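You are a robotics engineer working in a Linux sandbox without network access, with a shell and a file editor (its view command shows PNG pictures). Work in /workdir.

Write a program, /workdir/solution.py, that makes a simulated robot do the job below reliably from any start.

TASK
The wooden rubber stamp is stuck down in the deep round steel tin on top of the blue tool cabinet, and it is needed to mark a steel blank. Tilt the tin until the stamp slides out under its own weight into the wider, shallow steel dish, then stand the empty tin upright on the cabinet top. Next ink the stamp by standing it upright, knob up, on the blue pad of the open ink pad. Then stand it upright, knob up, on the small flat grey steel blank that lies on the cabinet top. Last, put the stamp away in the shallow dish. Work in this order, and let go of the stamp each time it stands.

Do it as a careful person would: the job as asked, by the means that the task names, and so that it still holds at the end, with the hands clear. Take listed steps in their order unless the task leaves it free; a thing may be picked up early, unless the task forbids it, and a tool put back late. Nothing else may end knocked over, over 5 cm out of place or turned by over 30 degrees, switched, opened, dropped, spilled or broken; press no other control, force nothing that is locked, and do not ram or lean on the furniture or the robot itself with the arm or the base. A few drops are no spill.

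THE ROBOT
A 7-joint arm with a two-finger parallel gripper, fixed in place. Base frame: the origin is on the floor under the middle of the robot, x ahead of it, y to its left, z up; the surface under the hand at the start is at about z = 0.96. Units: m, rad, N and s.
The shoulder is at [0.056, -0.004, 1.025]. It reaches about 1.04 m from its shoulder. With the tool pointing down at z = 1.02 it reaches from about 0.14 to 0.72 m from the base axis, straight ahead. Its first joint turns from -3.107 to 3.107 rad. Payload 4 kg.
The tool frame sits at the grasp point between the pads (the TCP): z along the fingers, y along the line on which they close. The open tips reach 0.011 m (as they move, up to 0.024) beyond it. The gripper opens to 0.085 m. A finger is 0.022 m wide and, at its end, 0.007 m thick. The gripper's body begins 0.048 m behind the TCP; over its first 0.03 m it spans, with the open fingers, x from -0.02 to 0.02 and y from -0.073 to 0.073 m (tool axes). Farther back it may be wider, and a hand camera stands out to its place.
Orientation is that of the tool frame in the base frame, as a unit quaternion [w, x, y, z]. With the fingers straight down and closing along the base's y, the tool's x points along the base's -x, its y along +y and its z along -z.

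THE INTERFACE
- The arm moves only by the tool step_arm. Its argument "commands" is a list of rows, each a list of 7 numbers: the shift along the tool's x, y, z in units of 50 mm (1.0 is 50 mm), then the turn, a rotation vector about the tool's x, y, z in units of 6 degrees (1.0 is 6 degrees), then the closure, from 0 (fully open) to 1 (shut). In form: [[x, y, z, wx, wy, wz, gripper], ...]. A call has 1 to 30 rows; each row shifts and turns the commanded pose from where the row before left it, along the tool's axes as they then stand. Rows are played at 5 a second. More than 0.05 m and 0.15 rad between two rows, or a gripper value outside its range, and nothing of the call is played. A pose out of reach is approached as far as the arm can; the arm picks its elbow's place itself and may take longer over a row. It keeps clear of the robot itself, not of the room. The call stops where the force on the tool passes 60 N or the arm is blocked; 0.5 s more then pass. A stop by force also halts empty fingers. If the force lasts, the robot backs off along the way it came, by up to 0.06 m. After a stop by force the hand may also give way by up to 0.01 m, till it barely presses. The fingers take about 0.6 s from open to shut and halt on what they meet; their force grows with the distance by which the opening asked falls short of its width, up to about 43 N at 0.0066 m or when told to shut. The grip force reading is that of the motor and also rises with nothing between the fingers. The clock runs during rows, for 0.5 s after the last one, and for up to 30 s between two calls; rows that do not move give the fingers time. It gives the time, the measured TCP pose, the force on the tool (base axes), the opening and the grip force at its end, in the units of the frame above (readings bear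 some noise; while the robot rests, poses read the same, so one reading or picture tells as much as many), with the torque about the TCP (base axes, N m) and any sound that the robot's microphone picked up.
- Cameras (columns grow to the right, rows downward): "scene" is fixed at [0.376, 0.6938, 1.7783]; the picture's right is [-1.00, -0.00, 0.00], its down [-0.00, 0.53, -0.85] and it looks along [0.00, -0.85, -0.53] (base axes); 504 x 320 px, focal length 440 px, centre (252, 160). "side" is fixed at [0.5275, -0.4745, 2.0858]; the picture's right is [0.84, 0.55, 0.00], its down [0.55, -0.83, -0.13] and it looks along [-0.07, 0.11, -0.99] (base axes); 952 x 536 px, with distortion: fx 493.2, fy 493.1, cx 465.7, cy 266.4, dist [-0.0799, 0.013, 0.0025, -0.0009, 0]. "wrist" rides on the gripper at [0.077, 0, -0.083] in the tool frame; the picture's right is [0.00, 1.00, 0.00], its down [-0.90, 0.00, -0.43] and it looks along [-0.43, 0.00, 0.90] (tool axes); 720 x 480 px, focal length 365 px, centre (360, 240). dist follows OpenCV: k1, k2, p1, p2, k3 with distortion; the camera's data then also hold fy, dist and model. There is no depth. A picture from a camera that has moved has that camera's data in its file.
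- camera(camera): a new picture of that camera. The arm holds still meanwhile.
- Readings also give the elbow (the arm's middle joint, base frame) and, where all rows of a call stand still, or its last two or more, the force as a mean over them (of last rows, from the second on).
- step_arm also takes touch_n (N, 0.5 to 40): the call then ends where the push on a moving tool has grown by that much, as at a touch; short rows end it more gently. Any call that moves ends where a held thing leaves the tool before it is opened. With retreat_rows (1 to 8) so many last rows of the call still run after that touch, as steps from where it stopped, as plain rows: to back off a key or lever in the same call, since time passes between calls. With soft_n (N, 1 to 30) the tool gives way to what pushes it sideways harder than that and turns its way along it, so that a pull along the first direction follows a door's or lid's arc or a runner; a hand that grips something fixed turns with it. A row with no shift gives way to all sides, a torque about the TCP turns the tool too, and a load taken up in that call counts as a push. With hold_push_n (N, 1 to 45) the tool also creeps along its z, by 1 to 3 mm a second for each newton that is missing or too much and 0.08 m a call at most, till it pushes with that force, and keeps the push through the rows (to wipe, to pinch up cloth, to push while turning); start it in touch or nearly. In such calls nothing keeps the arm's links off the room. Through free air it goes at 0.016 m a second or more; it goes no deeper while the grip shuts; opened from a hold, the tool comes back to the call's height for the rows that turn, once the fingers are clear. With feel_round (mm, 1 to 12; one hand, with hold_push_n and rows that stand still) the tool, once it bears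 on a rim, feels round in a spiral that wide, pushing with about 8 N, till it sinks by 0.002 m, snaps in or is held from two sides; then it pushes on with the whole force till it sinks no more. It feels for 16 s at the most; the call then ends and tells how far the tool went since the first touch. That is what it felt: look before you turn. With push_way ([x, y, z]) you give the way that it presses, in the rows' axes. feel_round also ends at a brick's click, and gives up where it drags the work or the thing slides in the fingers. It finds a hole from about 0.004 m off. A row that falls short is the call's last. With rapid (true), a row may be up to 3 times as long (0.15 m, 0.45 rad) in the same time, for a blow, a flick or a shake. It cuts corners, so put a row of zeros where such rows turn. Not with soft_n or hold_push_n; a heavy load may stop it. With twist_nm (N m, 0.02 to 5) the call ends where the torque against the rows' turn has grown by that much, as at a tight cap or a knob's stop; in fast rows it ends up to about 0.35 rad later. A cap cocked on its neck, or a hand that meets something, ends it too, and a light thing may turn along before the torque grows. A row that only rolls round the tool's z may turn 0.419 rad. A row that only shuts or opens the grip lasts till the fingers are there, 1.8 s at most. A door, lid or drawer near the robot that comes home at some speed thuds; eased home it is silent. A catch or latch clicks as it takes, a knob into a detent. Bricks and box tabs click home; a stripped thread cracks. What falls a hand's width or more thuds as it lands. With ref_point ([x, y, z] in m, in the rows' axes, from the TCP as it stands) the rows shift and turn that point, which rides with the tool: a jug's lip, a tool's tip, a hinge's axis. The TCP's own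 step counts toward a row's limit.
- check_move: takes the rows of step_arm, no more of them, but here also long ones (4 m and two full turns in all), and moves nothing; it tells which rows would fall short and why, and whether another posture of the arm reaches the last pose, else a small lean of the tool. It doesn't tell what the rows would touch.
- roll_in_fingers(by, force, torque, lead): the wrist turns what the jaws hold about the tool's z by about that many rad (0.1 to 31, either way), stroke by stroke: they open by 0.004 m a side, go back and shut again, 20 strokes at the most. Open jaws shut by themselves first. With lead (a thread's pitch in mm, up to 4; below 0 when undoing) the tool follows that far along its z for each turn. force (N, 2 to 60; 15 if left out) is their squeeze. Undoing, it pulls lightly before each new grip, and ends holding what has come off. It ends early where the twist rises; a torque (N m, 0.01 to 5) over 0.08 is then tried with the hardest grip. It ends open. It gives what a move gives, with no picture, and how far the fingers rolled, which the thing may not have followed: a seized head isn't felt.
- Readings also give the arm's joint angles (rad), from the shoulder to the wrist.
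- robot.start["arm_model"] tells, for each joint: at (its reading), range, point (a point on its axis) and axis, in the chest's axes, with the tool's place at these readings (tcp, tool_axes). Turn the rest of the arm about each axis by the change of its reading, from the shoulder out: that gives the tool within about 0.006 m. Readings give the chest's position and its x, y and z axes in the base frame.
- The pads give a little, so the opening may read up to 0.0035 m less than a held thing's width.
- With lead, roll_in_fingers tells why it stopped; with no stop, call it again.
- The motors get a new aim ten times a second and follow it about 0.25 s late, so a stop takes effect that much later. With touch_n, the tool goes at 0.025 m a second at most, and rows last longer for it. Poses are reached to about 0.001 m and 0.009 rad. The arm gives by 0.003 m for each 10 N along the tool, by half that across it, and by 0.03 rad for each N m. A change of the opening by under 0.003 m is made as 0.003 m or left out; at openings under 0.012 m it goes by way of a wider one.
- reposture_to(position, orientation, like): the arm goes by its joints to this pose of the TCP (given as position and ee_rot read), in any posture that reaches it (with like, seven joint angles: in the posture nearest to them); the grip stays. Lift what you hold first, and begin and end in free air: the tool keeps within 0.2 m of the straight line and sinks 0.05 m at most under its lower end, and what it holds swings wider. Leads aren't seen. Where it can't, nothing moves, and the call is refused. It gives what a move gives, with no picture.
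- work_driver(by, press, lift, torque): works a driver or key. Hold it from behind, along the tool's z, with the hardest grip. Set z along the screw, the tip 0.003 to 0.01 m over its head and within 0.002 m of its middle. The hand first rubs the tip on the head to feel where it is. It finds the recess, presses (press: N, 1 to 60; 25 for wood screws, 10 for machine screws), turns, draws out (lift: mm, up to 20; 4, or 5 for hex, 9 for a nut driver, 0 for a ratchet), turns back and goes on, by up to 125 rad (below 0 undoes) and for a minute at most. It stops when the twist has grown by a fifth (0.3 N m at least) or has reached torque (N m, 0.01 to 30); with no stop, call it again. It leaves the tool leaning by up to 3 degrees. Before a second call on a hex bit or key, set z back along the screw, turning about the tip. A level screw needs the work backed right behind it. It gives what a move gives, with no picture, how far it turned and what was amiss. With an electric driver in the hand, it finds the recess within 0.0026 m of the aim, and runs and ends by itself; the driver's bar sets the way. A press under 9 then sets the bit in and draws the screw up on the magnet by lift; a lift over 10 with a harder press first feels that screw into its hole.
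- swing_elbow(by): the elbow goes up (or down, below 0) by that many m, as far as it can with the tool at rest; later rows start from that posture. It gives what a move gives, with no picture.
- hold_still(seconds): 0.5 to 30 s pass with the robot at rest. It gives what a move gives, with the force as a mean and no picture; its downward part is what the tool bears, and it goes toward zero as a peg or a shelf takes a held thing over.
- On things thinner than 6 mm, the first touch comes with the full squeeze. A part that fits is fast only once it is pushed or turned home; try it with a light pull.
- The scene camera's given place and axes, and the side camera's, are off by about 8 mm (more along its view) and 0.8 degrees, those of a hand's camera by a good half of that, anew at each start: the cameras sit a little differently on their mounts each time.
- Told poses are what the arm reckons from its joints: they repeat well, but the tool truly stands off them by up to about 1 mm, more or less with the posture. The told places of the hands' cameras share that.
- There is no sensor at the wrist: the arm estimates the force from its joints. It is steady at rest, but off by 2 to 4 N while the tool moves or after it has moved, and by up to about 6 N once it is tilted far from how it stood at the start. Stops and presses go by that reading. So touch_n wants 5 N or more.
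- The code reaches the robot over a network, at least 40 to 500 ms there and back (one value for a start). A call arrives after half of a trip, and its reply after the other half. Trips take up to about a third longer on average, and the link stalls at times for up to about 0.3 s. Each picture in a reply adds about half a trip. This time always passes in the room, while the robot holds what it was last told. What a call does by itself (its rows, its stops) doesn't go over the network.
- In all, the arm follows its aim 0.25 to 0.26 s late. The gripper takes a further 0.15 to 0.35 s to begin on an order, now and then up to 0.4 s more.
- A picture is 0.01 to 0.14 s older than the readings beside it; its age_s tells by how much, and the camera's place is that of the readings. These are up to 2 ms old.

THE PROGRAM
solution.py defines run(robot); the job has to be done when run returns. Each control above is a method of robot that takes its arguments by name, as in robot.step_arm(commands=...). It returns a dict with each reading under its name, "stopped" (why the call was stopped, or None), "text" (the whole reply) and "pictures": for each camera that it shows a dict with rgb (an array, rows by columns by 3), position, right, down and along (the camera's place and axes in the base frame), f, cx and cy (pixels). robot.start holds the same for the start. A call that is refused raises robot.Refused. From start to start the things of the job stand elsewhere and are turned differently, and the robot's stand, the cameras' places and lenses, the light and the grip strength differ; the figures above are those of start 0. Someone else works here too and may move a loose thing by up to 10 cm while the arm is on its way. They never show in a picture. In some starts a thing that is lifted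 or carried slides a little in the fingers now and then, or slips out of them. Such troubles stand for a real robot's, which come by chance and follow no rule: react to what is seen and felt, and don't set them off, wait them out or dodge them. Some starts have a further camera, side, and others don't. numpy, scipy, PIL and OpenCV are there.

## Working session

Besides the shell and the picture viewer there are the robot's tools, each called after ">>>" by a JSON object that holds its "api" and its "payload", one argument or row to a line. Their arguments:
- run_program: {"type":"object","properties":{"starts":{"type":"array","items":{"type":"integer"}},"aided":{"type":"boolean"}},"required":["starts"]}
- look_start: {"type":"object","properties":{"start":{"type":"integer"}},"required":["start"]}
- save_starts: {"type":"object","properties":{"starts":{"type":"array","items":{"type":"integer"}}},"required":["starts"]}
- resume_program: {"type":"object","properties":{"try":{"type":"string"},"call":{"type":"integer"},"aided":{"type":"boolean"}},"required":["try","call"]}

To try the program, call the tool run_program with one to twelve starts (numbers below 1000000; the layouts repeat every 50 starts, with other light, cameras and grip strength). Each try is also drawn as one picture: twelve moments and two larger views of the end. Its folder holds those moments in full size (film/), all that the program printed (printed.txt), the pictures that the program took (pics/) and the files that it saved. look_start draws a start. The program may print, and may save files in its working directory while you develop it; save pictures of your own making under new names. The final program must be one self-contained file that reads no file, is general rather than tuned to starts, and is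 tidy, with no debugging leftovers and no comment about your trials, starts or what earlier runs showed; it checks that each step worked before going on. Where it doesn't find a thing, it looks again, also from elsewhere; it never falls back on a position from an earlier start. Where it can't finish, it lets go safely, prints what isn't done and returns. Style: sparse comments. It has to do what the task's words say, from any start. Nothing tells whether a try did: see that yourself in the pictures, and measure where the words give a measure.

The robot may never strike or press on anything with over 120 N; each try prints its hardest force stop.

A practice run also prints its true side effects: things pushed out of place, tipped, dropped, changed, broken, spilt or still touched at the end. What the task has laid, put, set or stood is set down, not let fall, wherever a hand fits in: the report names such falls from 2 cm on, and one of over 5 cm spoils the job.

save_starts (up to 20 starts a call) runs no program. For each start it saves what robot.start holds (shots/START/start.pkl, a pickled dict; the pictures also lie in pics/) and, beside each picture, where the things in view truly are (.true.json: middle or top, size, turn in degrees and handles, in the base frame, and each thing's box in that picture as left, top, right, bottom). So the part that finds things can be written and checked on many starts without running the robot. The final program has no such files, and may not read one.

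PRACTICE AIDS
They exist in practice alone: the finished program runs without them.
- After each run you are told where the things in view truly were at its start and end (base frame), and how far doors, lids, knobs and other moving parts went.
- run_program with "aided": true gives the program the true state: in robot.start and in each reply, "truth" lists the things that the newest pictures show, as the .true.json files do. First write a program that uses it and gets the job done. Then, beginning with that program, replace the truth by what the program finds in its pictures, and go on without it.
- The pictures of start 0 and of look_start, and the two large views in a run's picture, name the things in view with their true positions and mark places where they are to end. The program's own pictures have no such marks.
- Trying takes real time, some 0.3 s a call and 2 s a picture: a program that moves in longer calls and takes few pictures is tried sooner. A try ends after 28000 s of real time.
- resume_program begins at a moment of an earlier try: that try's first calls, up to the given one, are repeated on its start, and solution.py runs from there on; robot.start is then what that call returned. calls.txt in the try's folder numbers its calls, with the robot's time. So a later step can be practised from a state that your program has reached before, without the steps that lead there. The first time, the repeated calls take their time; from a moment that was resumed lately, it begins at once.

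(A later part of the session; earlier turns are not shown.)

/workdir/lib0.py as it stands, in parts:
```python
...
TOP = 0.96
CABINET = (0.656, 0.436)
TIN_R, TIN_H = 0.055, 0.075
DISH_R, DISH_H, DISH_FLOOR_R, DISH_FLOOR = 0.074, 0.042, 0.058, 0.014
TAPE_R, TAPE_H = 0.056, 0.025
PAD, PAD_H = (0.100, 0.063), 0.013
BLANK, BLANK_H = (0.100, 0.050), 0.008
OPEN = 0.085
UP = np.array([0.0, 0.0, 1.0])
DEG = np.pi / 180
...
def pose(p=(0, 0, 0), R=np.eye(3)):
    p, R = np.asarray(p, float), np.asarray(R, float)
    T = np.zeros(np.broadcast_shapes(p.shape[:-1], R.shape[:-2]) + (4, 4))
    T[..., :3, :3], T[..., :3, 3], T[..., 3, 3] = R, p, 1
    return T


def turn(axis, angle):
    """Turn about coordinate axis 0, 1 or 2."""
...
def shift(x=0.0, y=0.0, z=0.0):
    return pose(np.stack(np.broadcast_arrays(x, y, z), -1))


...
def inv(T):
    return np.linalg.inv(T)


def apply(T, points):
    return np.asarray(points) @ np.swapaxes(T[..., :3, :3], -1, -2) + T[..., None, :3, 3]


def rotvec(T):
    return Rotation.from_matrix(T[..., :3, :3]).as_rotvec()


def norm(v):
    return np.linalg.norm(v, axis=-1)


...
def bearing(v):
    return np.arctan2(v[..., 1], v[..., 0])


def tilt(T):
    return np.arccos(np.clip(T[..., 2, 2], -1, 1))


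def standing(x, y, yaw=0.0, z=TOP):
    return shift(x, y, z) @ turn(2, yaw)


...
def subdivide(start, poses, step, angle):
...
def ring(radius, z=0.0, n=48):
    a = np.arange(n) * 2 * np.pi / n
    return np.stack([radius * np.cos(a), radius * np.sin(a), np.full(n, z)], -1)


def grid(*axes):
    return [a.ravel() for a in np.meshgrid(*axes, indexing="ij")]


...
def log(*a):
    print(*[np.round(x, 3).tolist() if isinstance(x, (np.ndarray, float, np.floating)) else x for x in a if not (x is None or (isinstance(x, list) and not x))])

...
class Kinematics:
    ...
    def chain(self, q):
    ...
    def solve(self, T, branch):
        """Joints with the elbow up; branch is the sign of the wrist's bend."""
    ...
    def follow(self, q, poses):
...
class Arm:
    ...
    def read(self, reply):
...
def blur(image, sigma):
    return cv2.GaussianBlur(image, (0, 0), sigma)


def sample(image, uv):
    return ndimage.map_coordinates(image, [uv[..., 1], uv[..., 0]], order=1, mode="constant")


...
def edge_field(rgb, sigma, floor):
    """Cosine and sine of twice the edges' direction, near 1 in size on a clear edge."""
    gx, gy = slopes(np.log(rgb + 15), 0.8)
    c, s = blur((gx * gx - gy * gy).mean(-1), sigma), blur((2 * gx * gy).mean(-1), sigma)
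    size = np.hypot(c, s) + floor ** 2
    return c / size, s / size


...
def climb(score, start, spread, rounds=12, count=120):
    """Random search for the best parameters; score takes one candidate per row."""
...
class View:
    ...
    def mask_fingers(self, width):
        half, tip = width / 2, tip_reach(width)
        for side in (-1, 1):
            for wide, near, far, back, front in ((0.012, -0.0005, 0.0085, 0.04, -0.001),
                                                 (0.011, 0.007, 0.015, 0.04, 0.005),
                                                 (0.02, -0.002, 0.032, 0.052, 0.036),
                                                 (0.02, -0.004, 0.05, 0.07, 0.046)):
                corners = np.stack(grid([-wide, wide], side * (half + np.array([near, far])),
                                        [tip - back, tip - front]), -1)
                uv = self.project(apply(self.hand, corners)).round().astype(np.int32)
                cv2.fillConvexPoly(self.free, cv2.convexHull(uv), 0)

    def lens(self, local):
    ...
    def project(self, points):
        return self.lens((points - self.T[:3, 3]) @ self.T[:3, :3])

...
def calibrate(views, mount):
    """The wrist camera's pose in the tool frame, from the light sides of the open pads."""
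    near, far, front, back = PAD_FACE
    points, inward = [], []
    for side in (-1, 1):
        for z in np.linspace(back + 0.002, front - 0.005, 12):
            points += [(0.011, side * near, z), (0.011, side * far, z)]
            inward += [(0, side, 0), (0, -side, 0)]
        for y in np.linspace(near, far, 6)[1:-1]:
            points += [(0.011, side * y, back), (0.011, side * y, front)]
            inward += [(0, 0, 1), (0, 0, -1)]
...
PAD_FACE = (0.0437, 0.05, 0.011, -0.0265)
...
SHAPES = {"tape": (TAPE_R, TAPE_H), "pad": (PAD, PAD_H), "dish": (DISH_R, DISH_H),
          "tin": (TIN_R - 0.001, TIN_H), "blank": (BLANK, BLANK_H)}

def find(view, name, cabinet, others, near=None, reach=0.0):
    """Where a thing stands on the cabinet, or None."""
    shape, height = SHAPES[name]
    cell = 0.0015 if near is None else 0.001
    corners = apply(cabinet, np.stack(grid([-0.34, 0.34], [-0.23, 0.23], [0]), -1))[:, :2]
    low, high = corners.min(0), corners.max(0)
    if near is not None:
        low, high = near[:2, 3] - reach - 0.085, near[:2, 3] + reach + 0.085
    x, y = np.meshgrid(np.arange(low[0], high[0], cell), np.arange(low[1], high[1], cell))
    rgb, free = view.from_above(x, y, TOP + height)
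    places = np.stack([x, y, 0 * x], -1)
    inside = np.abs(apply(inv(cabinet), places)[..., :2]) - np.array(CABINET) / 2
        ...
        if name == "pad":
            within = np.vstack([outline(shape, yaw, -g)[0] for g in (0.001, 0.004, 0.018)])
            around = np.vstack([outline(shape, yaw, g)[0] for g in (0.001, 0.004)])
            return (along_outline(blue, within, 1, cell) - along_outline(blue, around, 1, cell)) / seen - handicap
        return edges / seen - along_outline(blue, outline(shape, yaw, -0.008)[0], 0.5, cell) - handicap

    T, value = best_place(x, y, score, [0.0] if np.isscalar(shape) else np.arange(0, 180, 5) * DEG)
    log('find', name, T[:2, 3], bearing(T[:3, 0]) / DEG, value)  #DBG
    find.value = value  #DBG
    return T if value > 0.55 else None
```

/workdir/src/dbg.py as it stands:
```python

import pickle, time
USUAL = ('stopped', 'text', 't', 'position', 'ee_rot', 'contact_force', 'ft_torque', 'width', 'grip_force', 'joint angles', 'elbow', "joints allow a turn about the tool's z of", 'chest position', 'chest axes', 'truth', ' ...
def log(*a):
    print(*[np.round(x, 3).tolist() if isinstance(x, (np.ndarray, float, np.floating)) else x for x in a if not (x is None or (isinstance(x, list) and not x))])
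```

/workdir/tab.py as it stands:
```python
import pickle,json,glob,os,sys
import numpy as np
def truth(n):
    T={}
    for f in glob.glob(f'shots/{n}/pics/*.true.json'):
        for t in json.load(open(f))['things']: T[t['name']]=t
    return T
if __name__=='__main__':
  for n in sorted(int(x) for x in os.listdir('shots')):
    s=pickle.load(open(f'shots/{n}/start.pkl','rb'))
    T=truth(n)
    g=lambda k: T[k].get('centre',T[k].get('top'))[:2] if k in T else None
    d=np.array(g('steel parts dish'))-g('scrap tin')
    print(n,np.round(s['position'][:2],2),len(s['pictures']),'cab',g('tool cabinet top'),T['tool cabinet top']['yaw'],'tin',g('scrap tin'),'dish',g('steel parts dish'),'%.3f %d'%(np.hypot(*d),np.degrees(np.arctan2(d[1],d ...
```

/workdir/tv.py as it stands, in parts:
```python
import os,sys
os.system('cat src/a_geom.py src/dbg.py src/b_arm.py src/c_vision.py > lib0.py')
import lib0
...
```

View /workdir/v/a.png

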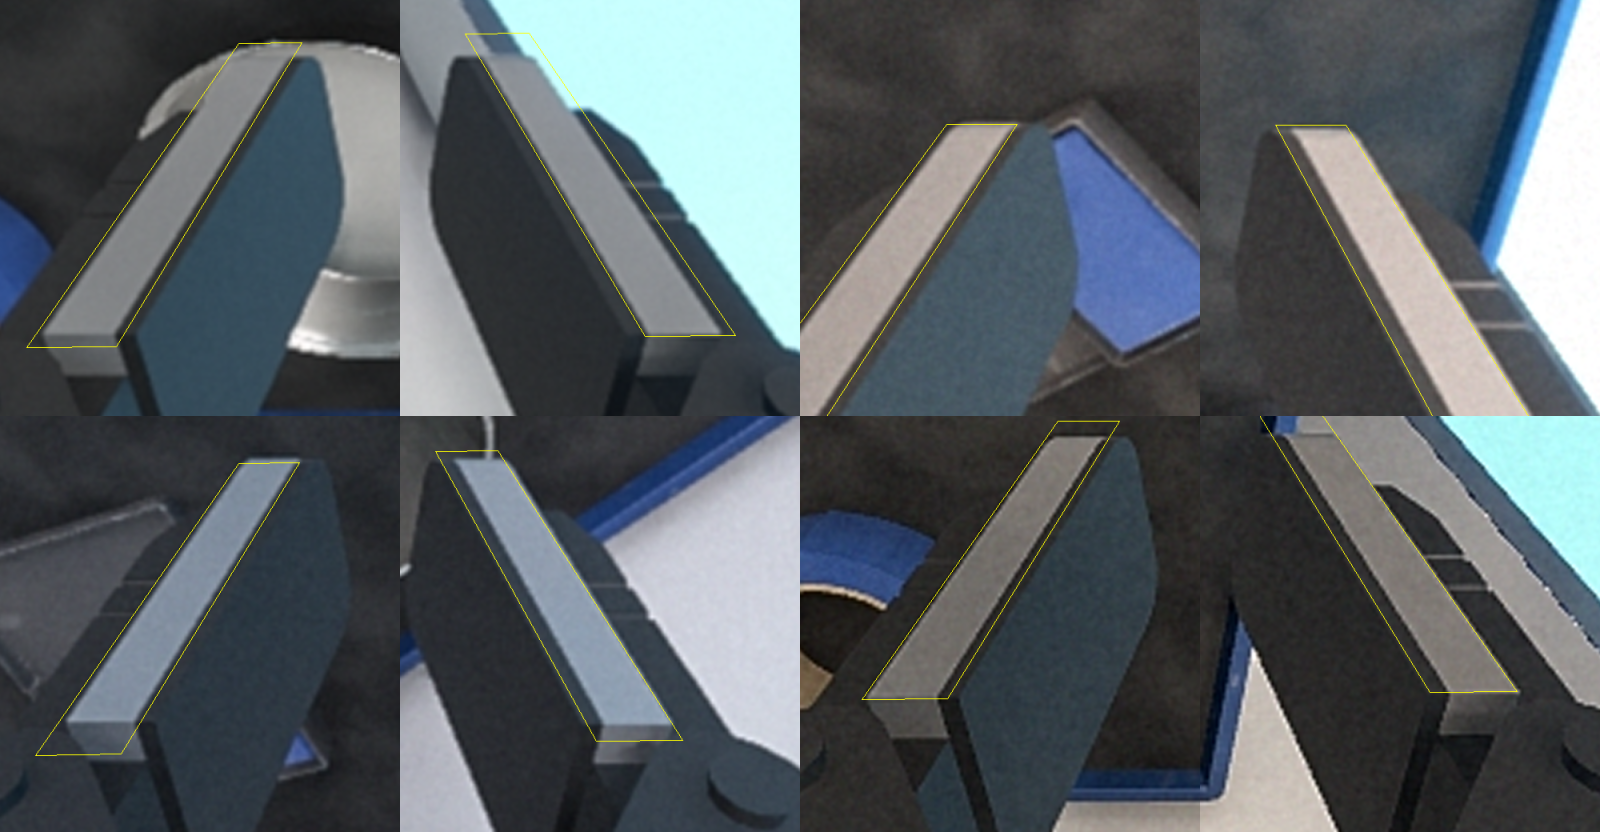

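```bash
cd /workdir; sed -i 's/^PAD_FACE = .*/PAD_FACE = (0.0440, 0.0494, 0.009, -0.0265)/' src/c_vision.py; sed -i 's/find_cabinet(\[View(P\[.scene.\]),w\])/find_cabinet([View(P["scene"]),w],4)/' tv.py; python3 t3.py; python3 tv.py | cut -c1-190 > o.txt; awk 'NR%4==0' o.txt; cat > t5.py <<'E'
import pickle,numpy as np,re
for k in ('blank','tin','dish'):
    E=[]
    for l in open('o.txt'):
        m=re.search(k+r' (-?\d+),(-?\d+)(,-?\d+)?\((\S+?)\)',l)
        if m and float(m[4])>0.9: E.append([int(m[1]),int(m[2])])
    print(k,len(E),np.mean(E,0),np.std(E,0),np.abs(E).max(0))
print([l.split('cab')[1].split('|')[0] for l in open('o.txt') if 'cab' in l])
E
python3 t5.py
```

```text
[ 0.11  0.08  0.08  0.05  0.9   0.04  0.11  0.09  0.14  0.09  0.15  0.38 -0.64  0.03 -1.44  3.52  0.47]
[ 0.11  0.07  0.07  0.07  0.77  0.15  0.1   0.1   0.14  0.07  0.4   0.3  -0.38 -0.16 -0.84  4.42  0.47]
[0.06 0.07 0.06 0.08 0.58 0.31 0.07 0.09 0.07 0.08 0.55 0.95 3.4  2.83 5.5  7.9  0.03]
0.4017026126384735
3 cal [2.8 2.3 3.8] [-0. -6. 13.] 0.47 cab [2. 4.] 0 1.44 | pad -1,-32,0(0.75) | dish -1,-1(0.71) | tin -0,-5(0.98) | blank 1,-2,0(0.97)
7 cal [ 3.2 -2.8  7.6] [-0.  2. -4.] 0.52 cab [-14.  -6.] -1 1.24 | pad -5,-39,0(0.65) | dish 2,2(0.95) | tin -120,-162(0.61) | blank 0,3,0(0.97)
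11 cal [-3.   0.3  2.3] [-0.  0. -0.] 0.44 cab [ 4. -4.] -1 1.30 | pad -2,-38,0(0.98) | dish -1,6(0.59) | tin 0,-1(0.98) | blank -0,-2,0(0.97)
15 cal [-1.  -1.9 12. ] [-0.  3. -7.] 0.52 cab [ 2. -2.] -1 1.47 | pad -0,-34,0(0.83) | dish -0,0(0.97) | tin -1,-0(0.98) | blank -1,0,0(0.97)
19 cal [-3.3  2.6 -0.8] [-0. -1.  3.] 0.48 cab [-2.  4.] 1 1.48 | pad -(0.24) | dish -(0.38) | tin -7,-3(0.60) | blank -3,-2,-1(0.96)
23 cal [-2.4  3.7 11.6] [ 0. -7. 15.] 0.49 cab [14. 10.] 1 1.35 | pad -(0.37) | dish -(0.35) | tin -(0.44) | blank -3,2,0(0.96)
27 cal [-2.6  0.7  0.3] [  0.   7. -14.] 0.42 cab [ -2. -14.] -1 1.39 | pad -(0.49) | dish 0,6(0.97) | tin 1,3(0.98) | blank -0,3,0(0.97)
31 cal [-2.3  4.9  1.8] [-0.  0. -1.] 0.48 cab [-8.  2.] 0 1.40 | pad 1,-42,0(0.60) | dish -8,8(0.71) | tin -(0.55) | blank -1,5,-0(0.97)
35 cal [-5.1  1.6 -4.7] [-0.  3. -7.] 0.47 cab [-2.  8.] 0 1.46 | pad -(0.21) | dish -2,6(0.97) | tin -3,6(0.68) | blank -1,4,0(0.96)
39 cal [-1.8 -0.5 -3.6] [ 0. -5. 10.] 0.45 cab [-2. -6.] 0 1.27 | pad -(0.37) | dish -5,-5(0.77) | tin 0,-4(0.98) | blank -1,-2,0(0.96)
43 cal [ 2.7  5.8 -6.6] [ 0. -4.  9.] 0.44 cab [ 4. -2.] 0 1.54 | pad 145,-77,12(0.62) | dish -4,-3(0.95) | tin 0,-2(0.98) | blank 1,1,-1(0.97)
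47 cal [-0.2  2.   1.7] [-0. -1.  3.] 0.49 cab [-10.  18.] 1 1.28 | pad -(0.20) | dish -(0.48) | tin -(0.51) | blank -6,3,0(0.96)
blank 46 [-1.          0.67391304] [1.85331665 1.865643  ] [6 5]
tin 28 [-1.14285714 -1.75      ] [2.77378398 2.16506351] [10  5]
dish 26 [-2.          0.69230769] [3.11324713 2.86583631] [11  6]
[' [-8. 18.] -1 1.45 ', ' [-4. 14.] -2 1.49 ', ' [-26.  16.] -2 1.33 ', ' [2. 4.] 0 1.44 ', ' [-2. -2.] -2 1.41 ', ' [ 2. 18.] 1 1.26 ', ' [-4. 14.] 0 1.44 ', ' [-14.  -6.] -1 1.24 ', ' [-8. 10.] -2 1.33 ', ' [ 2. 10.] -2 1.40 ', ' [-20.  -6.] -1 1.34 ', ' [ 4. -4.] -1 1.30 ', ' [ 4. 12.] -1 1.31 ', ' [-16.  28.] -1 1.23 ', ' [-14. -24.] 1 1.40 ', ' [ 2. -2.] -1 1.47 ', ' [8. 4.] 1 1.13 ', ' [ 4. 16.] 1 1.40 ', ' [-2. 12.] 0 1.45 ', ' [-2.  4.] 1 1.48 ', ' [-8.  8.] 0 1.44 ', ' [-4. 10.] -1 1.50 ', ' [4. 0.] -2 1.30 ', ' [14. 10.] 1 1.35 ', ' [-14.  16.] 0 1.55 ', ' [-2. 10.] -2 1.15 ', ' [-8. -8.] -1 1.41 ', ' [ -2. -14.] -1 1.39 ', ' [-16.  -8.] -1 1.34 ', ' [-32. -26.] 1 1.34 ', ' [-2. 10.] 0 1.40 ', ' [-8.  2.] 0 1.40 ', ' [-8.  6.] -2 1.19 ', ' [-16.  -2.] 0 1.51 ', ' [10. 14.] 2 1.35 ', ' [-2.  8.] 0 1.46 ', ' [-20.   4.] -1 1.35 ', ' [8. 6.] 1 1.35 ', ' [-20.   8.] 1 1.30 ', ' [-2. -6.] 0 1.27 ', ' [-2. 18.] -1 1.37 ', ' [-4. 10.] -1 1.63 ', ' [-4. 16.] 0 1.26 ', ' [ 4. -2.] 0 1.54 ', ' [2. 6.] 0 1.39 ', ' [ 2. 12.] -1 1.26 ', ' [-2.  8.] 1 1.38 ', ' [-10.  18.] 1 1.28 ', ' [ 0. -2.] -0 1.47 ', ' [-8.  4.] -1 1.29 ']
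```

```bash
cd /workdir
cat > build.sh <<'E'
#!/bin/bash
cd /workdir
if [ "$1" = final ]; then cat src/a_geom.py src/b_arm.py src/c_vision.py src/d_fit.py src/e_room.py src/f_job.py | grep -v '#DBG' > solution.py
else cat src/a_geom.py src/dbg.py src/b_arm.py src/c_vision.py src/d_fit.py src/e_room.py src/f_job.py > solution.py; cp solution.py lib0.py; fi
python3 -m py_compile solution.py
E
chmod +x build.sh
python3 - <<'E'
s=open('src/c_vision.py').read()
s=s.replace('''PAD_FACE = (0.0440, 0.0494, 0.009, -0.0265)


''','').replace("near, far, front, back = PAD_FACE","near, far, front, back = 0.0441, 0.0493, 0.0088, -0.026")
s=s.replace('''                uv = self.project(apply(self.hand, corners)).round().astype(np.int32)
                cv2.fillConvexPoly(self.free, cv2.convexHull(uv), 0)
''','''                self.hide(apply(self.hand, corners))

    def hide(self, points):
        cv2.fillConvexPoly(self.free, cv2.convexHull(self.project(points).round().astype(np.int32)), 0)
''')
s=s.replace("def find(view, name, cabinet, others, near=None, reach=0.0):\n    \"\"\"Where a thing stands on the cabinet, or None.\"\"\"","def find(view, name, cabinet, others, near=None, reach=0.0):\n    \"\"\"Where a thing stands on the cabinet, and how well it matches, from 0 to 1.\"\"\"")
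s=s.replace('''    find.value = value  #DBG
    return T if value > 0.55 else None''','''    return T, value''').replace("cell = 0.0015 if near is None else 0.001","cell = 0.001 if near is not None and reach < 0.05 else 0.0015")
open('src/c_vision.py','w').write(s)
s=open('src/a_geom.py').read()
s=s.replace("OPEN = 0.085\n","KNOB, KNOB_R, NECK = 0.061, 0.016, 0.031\nOPEN = 0.085\n")
open('src/a_geom.py','w').write(s)
E
cat > src/d_fit.py <<'E'

# ---------------------------------------------------------------- the stamp and the held tin

def box(x, y, z):
    return np.stack(grid([-x, x], [-y, y], z), -1)


STAMP_PARTS = [
    np.vstack([box(0.029, 0.014, [0.0, 0.017]), box(0.031, 0.0145, [0.0045, 0.0155]),
               box(0.0295, 0.016, [0.0045, 0.0155])]),
    np.vstack([ring(0.0087, 0.017, 12), ring(0.007, 0.034, 12)]),
    np.vstack([ring(r, z, 16) for r, z in ((0.007, 0.034), (0.0147, 0.054), (0.0159, 0.06), (0.015, 0.066),
                                           (0.012, 0.071), (0.008, 0.074), (0.0005, 0.078))])]
STAMP_LABELS = [box(0.026, 0, [0.0045, 0.0155]) + (0, y, 0) for y in (-0.016, 0.016)]
STAMP_POINTS = np.vstack(STAMP_PARTS)
STAMP_MIDDLE = 0.035
TIN_POINTS = np.vstack([ring(TIN_R, z, 36) for z in np.linspace(0, TIN_H, 6)])


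def resting(x, y, yaw, z):
    """The ways in which the stamp rests on a level, with its middle over x, y."""
    sideways = turn(1, np.pi / 2)
    return [standing(x, y, yaw, z + height) @ R @ shift(0, 0, -STAMP_MIDDLE)
            for height, R in ((STAMP_MIDDLE, np.eye(4)), (0.016, sideways @ turn(2, np.pi / 2)),
                              (0.023, turn(1, 105 * DEG)))]


def warmth(view, balance):
    r, g, b = cv2.split(blur(view.rgb * balance, 0.8))
    return (r - b) / (r + g + b + 30)


def wood_spots(view, balance):
    """Middles of the wood-coloured patches, largest first."""
    wood = cv2.morphologyEx(((warmth(view, balance) > 0.11) * view.free).astype(np.uint8),
                            cv2.MORPH_OPEN, np.ones((3, 3)))
    _, _, stats, middles = cv2.connectedComponentsWithStats(cv2.dilate(wood, np.ones((7, 7))))
    return [middles[i] for i in np.argsort(-stats[:, 4]) if i and stats[i, 4] > 250]


class Silhouette:
    """Compares the stamp's outline with the wood-coloured part of a picture about a point."""

    def __init__(self, view, balance, point, span=0.085):
        self.view = view
        self.zoom = 1400 * norm(point - view.T[:3, 3]) / view.focal[0]
        size = int(2 * span * 1400)
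        self.corner = view.project(point) - size / 2 / self.zoom
        warp = np.c_[np.eye(2), -self.corner] * self.zoom
        warm, free = (cv2.warpAffine(a, warp, (size, size)) for a in (warmth(view, balance), view.free))
        core = warm[(warm > 0.1) & (free > 0)]
        level = np.clip(0.5 * np.percentile(core, 70), 0.07, 0.13) if core.size > 100 else 0.1
        self.evidence = (np.clip((warm - level) / 0.035, -1, 1) * free).astype(np.float32)
        self.cuts = np.cumsum([len(p) for p in STAMP_PARTS + STAMP_LABELS])[:-1]
        self.points = np.vstack(STAMP_PARTS + STAMP_LABELS)

    def match(self, poses):
        """For each pose the summed evidence under the stamp, and the area that it covers."""
        uv = (self.view.project(apply(poses, self.points)) - self.corner) * self.zoom
        facing = (inv(poses) @ self.view.T[:, 3])[:, 1] > 0
        out = np.zeros((len(poses), 2))
        for i, points in enumerate((np.clip(uv, -2000, 2000) * 16).astype(np.int32)):
            block, neck, knob, *labels = np.split(points, self.cuts)
            mask = np.zeros(self.evidence.shape, np.uint8)
            for part, value in ((block, 1), (labels[int(facing[i])], 0), (neck, 1), (knob, 1)):
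                cv2.fillConvexPoly(mask, cv2.convexHull(part), value, cv2.LINE_8, 4)
            area = max(cv2.countNonZero(mask), 1)
            out[i] = cv2.mean(self.evidence, mask)[0] * area, area
        return out


def fit_stamp(silhouettes, guesses, spread, pivot=STAMP_MIDDLE, frame=np.eye(4), stiffness=8.0):
    """Refine the guesses by shifts and turns along the frame's axes; gives the pose and its quality."""
    results = []
    for guess in guesses:
        at = pose(apply(guess, [[0, 0, pivot]])[0], frame[:3, :3])

        def poses(X):
            return at @ pose(X[:, :3], Rotation.from_rotvec(X[:, 3:]).as_matrix()) @ inv(at) @ guess

        def score(X):
            return sum(s.match(poses(X))[:, 0] for s in silhouettes) - stiffness * np.square(X / spread).sum(-1)

        best, value = climb(score, np.zeros(6), spread, 14, 80)
        results.append((value, poses(best[None])[0]))
    T = max(results, key=lambda r: r[0])[1]
    quality = min(np.divide(*s.match(T[None])[0]) for s in silhouettes)
    log('stamp fit', apply(T, [[0, 0, 0.039], [0, 0, KNOB]]), 'tilt', tilt(T) / DEG, 'yaw', bearing(T[:3, 0]) / DEG, 'q', quality, np.array([r[0] for r in results]))  #DBG
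    return T, quality


def spot_stamp(view, balance, point, level):
    """The stamp's pose from one picture, given a point near its middle and the level that it rests on."""
    silhouette = Silhouette(view, balance, point)
    offsets = np.arange(-0.016, 0.017, 0.008)
    dx, dy, yaw = grid(offsets, offsets, np.arange(0, 360, 15) * DEG)
    kinds = resting(point[0] + dx, point[1] + dy, yaw, level)
    guesses = [poses[silhouette.match(poses)[:, 0].argmax()] for poses in kinds]
    return fit_stamp([silhouette], guesses, np.array([0.005, 0.005, 0.002, 0.06, 0.06, 0.15]), stiffness=15.0)


def fit_tin(view, guess, spread, frame):
    """Refine the tin's pose by its rim, with shifts and turns about the frame; gives pose and quality."""
    rim = ring(TIN_R - 0.001, TIN_H, 90)

    def poses(X):
        return frame @ pose(X[:, :3], Rotation.from_rotvec(X[:, 3:]).as_matrix()) @ inv(frame) @ guess

    def scorer(sigma):
        c, s = edge_field(view.rgb, sigma, 0.04)

        def score(X):
            uv = view.project(apply(poses(X), rim))
            twice = 2 * bearing(np.roll(uv, 1, -2) - np.roll(uv, -1, -2))
            free = sample(view.free, uv)
            along = -sample(c, uv) * np.cos(twice) - sample(s, uv) * np.sin(twice)
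            return (along * free).sum(-1) / np.maximum(free.sum(-1), 25) - 0.003 * np.square(X / spread).sum(-1)
        return score

    coarse, fine = scorer(4.0), scorer(1.3)
    starts = [np.zeros(6)] + [climb(coarse, np.zeros(6), k * spread, 10, 400)[0] for k in (0.5, 1.5)]
    best, value = max((climb(fine, x, 0.25 * spread, 12, 160) for x in starts), key=lambda r: r[1])
    log('tin fit', best[:3] * 1000, best[3:] / DEG, value, 'centre', apply(poses(best[None])[0], [[0, 0, TIN_H / 2]])[0], tilt(poses(best[None])[0]) / DEG)  #DBG
    return poses(best[None])[0], value

E
cat > src/e_room.py <<'E'

# ---------------------------------------------------------------- free room and ways through it

STAMP_BALLS = np.array([(x, y, 0.0085, 0.0085) for x in (-0.024, -0.008, 0.008, 0.024) for y in (-0.009, 0.009)]
                       + [(0, 0, 0.03, 0.009), (0, 0, KNOB, KNOB_R)])
TIN_BALLS = np.c_[TIN_POINTS, np.full(len(TIN_POINTS), 0.001)]
MAST = np.array([-0.06, 0.17])


def placed(T, balls):
    centres = apply(T, balls[:, :3])
    return np.concatenate([centres, np.broadcast_to(balls[:, 3:], centres.shape[:-1] + (1,))], -1)


def to_block(*beyond):
    """Signed distance to a block, from how far a point lies beyond each pair of its faces."""
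    beyond = np.stack(np.broadcast_arrays(*beyond), -1)
    return norm(np.maximum(beyond, 0)) + np.minimum(beyond.max(-1), 0)


def to_dish(r, h):
    rise = np.array([DISH_R - DISH_FLOOR_R, DISH_H - DISH_FLOOR])
    offset = np.stack([r - DISH_FLOOR_R, h - DISH_FLOOR], -1)
    wall = norm(offset - np.clip(offset @ rise / (rise @ rise), 0, 1)[..., None] * rise) - 0.0015
    under = (r < DISH_R) & (h < DISH_FLOOR + np.maximum(r - DISH_FLOOR_R, 0) * rise[1] / rise[0])
    return np.minimum(np.where(under, -wall - 0.003, wall), to_block(r - DISH_FLOOR_R, h - DISH_FLOOR))


class Room:
    """The cabinet, which stands in a corner, and the things on it."""

    def __init__(self, kin, cabinet):
        self.kin = kin
        self.cabinet = cabinet
        self.things = {}

    def to_walls(self, points):
        local = apply(inv(self.cabinet), points)
        return np.minimum.reduce([CABINET[1] / 2 + 0.01 - local[..., 1], CABINET[0] / 2 + 0.04 - local[..., 0],
                                  norm(points[..., :2] - MAST) - 0.04])

    def gaps(self, balls, skip=()):
        points, h = balls[..., :3], balls[..., 2] - TOP
        edge = (np.abs(apply(inv(self.cabinet), points)[..., :2]) - np.array(CABINET) / 2).max(-1)
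        gaps = [h, self.to_walls(points), to_block(np.abs(edge + 0.005) - 0.008, h - 0.012),
                to_block(norm(points[..., :2] - self.kin.shoulder[:2]) - 0.08, h - 0.3)]
        for name, T in self.things.items():
            if name in skip:
                continue
            local = apply(inv(T), points)
            x, y, z, r = np.abs(local[..., 0]), np.abs(local[..., 1]), local[..., 2], norm(local[..., :2])
            if name == "dish":
                gaps.append(to_dish(r, z))
            elif name == "tin":
                gaps.append(to_block(r - TIN_R, np.abs(z - TIN_H / 2) - TIN_H / 2))
            elif name == "tape":
                gaps.append(to_block(r - TAPE_R, z - TAPE_H))
            elif name == "pad":
                gaps += [to_block(x - 0.055, y - 0.036, z - 0.016), to_block(x - 0.055, y - 0.108, z - 0.008)]
            elif name == "blank":
                gaps.append(to_block(x - BLANK[0] / 2, y - BLANK[1] / 2, z - BLANK_H))
            elif name == "stamp":
                gaps += [to_block(x - 0.031, y - 0.016, np.abs(z - 0.0085) - 0.0085),
                         to_block(r - KNOB_R, np.abs(z - 0.039) - 0.039)]
        return np.minimum.reduce(gaps) - balls[..., 3]

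    def gap(self, poses, balls, skip=()):
        return self.gaps(placed(poses, balls), skip).min(-1)

    def lift_needed(self, poses, balls, room, skip=()):
        """How far each pose has to be raised to have that much room."""
        lift = np.zeros(poses.shape[:-2])
        for _ in range(25):
            short = room - self.gap(shift(0, 0, lift) @ poses, balls, skip)
            if short.max() < 2e-4:
                break
            lift += np.where(short > 0, np.minimum(short + 0.001, 0.012), 0)
        return lift

    def trace(self, q, path):
        """The joints at the path's end, and how comfortably the arm gets there (below 0: not at all)."""
        joints = np.vstack([q, self.kin.follow(q, path)])
        _, elbow, wrist, _ = self.kin.chain(joints)
        links = np.stack([elbow, (elbow + wrist) / 2], 1)
        margin = self.kin.margin(joints)
        spare = [np.min(margin[1:] + np.maximum(0.05 - margin[0], 0) + 0.2 * 0.7 ** np.arange(1, len(margin))),
                 margin[-1], 0.7 - np.abs(np.diff(joints, axis=0)).max(),
                 5 * (self.to_walls(links).min() - 0.06), 5 * (links[..., 2].min() - TOP - 0.14)]
        return joints[-1], min(spare) - 0.03

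    def route(self, q, start, goal, balls, onward=()):
        """A clear way for the tool to the goal from which the onward poses can be reached too.

        Gives the way, the joints after the onward poses and the comfort of it all."""
        t = np.linspace(0, 1, 17)[:, None]
        line = start[:3, 3] + t * (goal[:3, 3] - start[:3, 3])
        ways = [pose(line, start[:3, :3] @ Rotation.from_rotvec(t * rotvec(inv(start) @ goal)).as_matrix())]
        ends = [self.kin.solve(goal, branch) for branch in (1, -1)]
        for end in sorted((e for e in ends if self.kin.margin(e) > 0), key=lambda e: norm(e - q)):
            swing = self.kin.chain(q + t * (end - q))[0]
            ways += [pose(line, swing[:, :3, :3]), swing]
        tight = self.gap(np.array([start, goal]), balls)
        room = np.minimum(0.02, np.minimum(tight[0] + 0.08 * t[:, 0], tight[1] + 0.08 * (1 - t[:, 0])))
        best = None, None, -1.0
        for way in ways:
            way[0], way[-1] = start, goal
            lift = self.lift_needed(way, balls, room)
            lift[1:-1] = np.maximum(lift[1:-1], 0.7 * np.maximum(lift[:-2], lift[2:]))
            way = (shift(0, 0, lift) @ way)[1:]
            if self.gap(subdivide(start, way, 0.015, 0.08), balls).min() < min(0.008, tight.min() - 0.003):
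                continue
            end, comfort = self.trace(q, [*way, *onward])
            if comfort > best[2]:
                best = way, end, comfort
            if comfort > 0.25:
                break
        return best

    def travel(self, q, poses):
        """A rough measure of the joints' motion to each pose."""
        ends = np.stack([self.kin.solve(poses, branch) for branch in (1, -1)])
        return (norm(ends - q) + 10 * (self.kin.margin(ends) < 0.05)).min(0)

    def level(self, x, y):
        """The height of what a thing at x, y would rest on."""
        for name, height in (("dish", DISH_FLOOR), ("pad", PAD_H), ("blank", BLANK_H)):
            if name in self.things:
                local = np.abs(inv(self.things[name]) @ [x, y, TOP, 1])[:2]
                shape = SHAPES[name][0]
                if norm(local) < shape if np.isscalar(shape) else np.all(local < np.array(shape) / 2):
                    return TOP + height
        return TOP

    def free_places(self, near, radius, skip):
        """Places on the mat for a round thing, roomy ones close to near first."""
        x, y = grid(np.arange(-0.33, 0.33, 0.01), np.arange(-0.22, 0.22, 0.01))
        inner = (np.abs(x) < CABINET[0] / 2 - radius - 0.02) & (np.abs(y) < CABINET[1] / 2 - radius - 0.02)
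        places = apply(self.cabinet, np.c_[x, y, 0 * x][inner])
        room = np.full(len(places), 0.07)
        for name, T in self.things.items():
            if name not in skip:
                local = np.abs(apply(inv(T), places))
                half = {"pad": (0.055, 0.108), "blank": (0.05, 0.025)}.get(name)
                gap = (to_block(local[:, 0] - half[0], local[:, 1] - half[1]) if half else
                       norm(places[:, :2] - T[:2, 3]) - {"dish": DISH_R, "stamp": 0.08}.get(name, TAPE_R))
                room = np.minimum(room, gap - radius)
        cost = norm(places[:, :2] - near[:2]) - 1.5 * room + 10 * (room < 0.012)
        return places[np.argsort(cost)]


def choose(order, attempt, limit=25):
    """The first comfortable plan among the candidates, else the least awkward one."""
    best, most = None, 0.0
    for n, i in enumerate(order[:limit]):
        plan, comfort = attempt(i)
        if comfort > most:
            best, most = plan, comfort
        if most > 0.2 - 0.012 * n and best is not None:
            break
    log('choose', len(order), 'tried', n + 1 if len(order) else 0, 'comfort', float(most))  #DBG
    return best


def ranked(cost, allowed):
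    return [i for i in np.argsort(cost) if allowed[i]]

E
```

```text
(no output)
```

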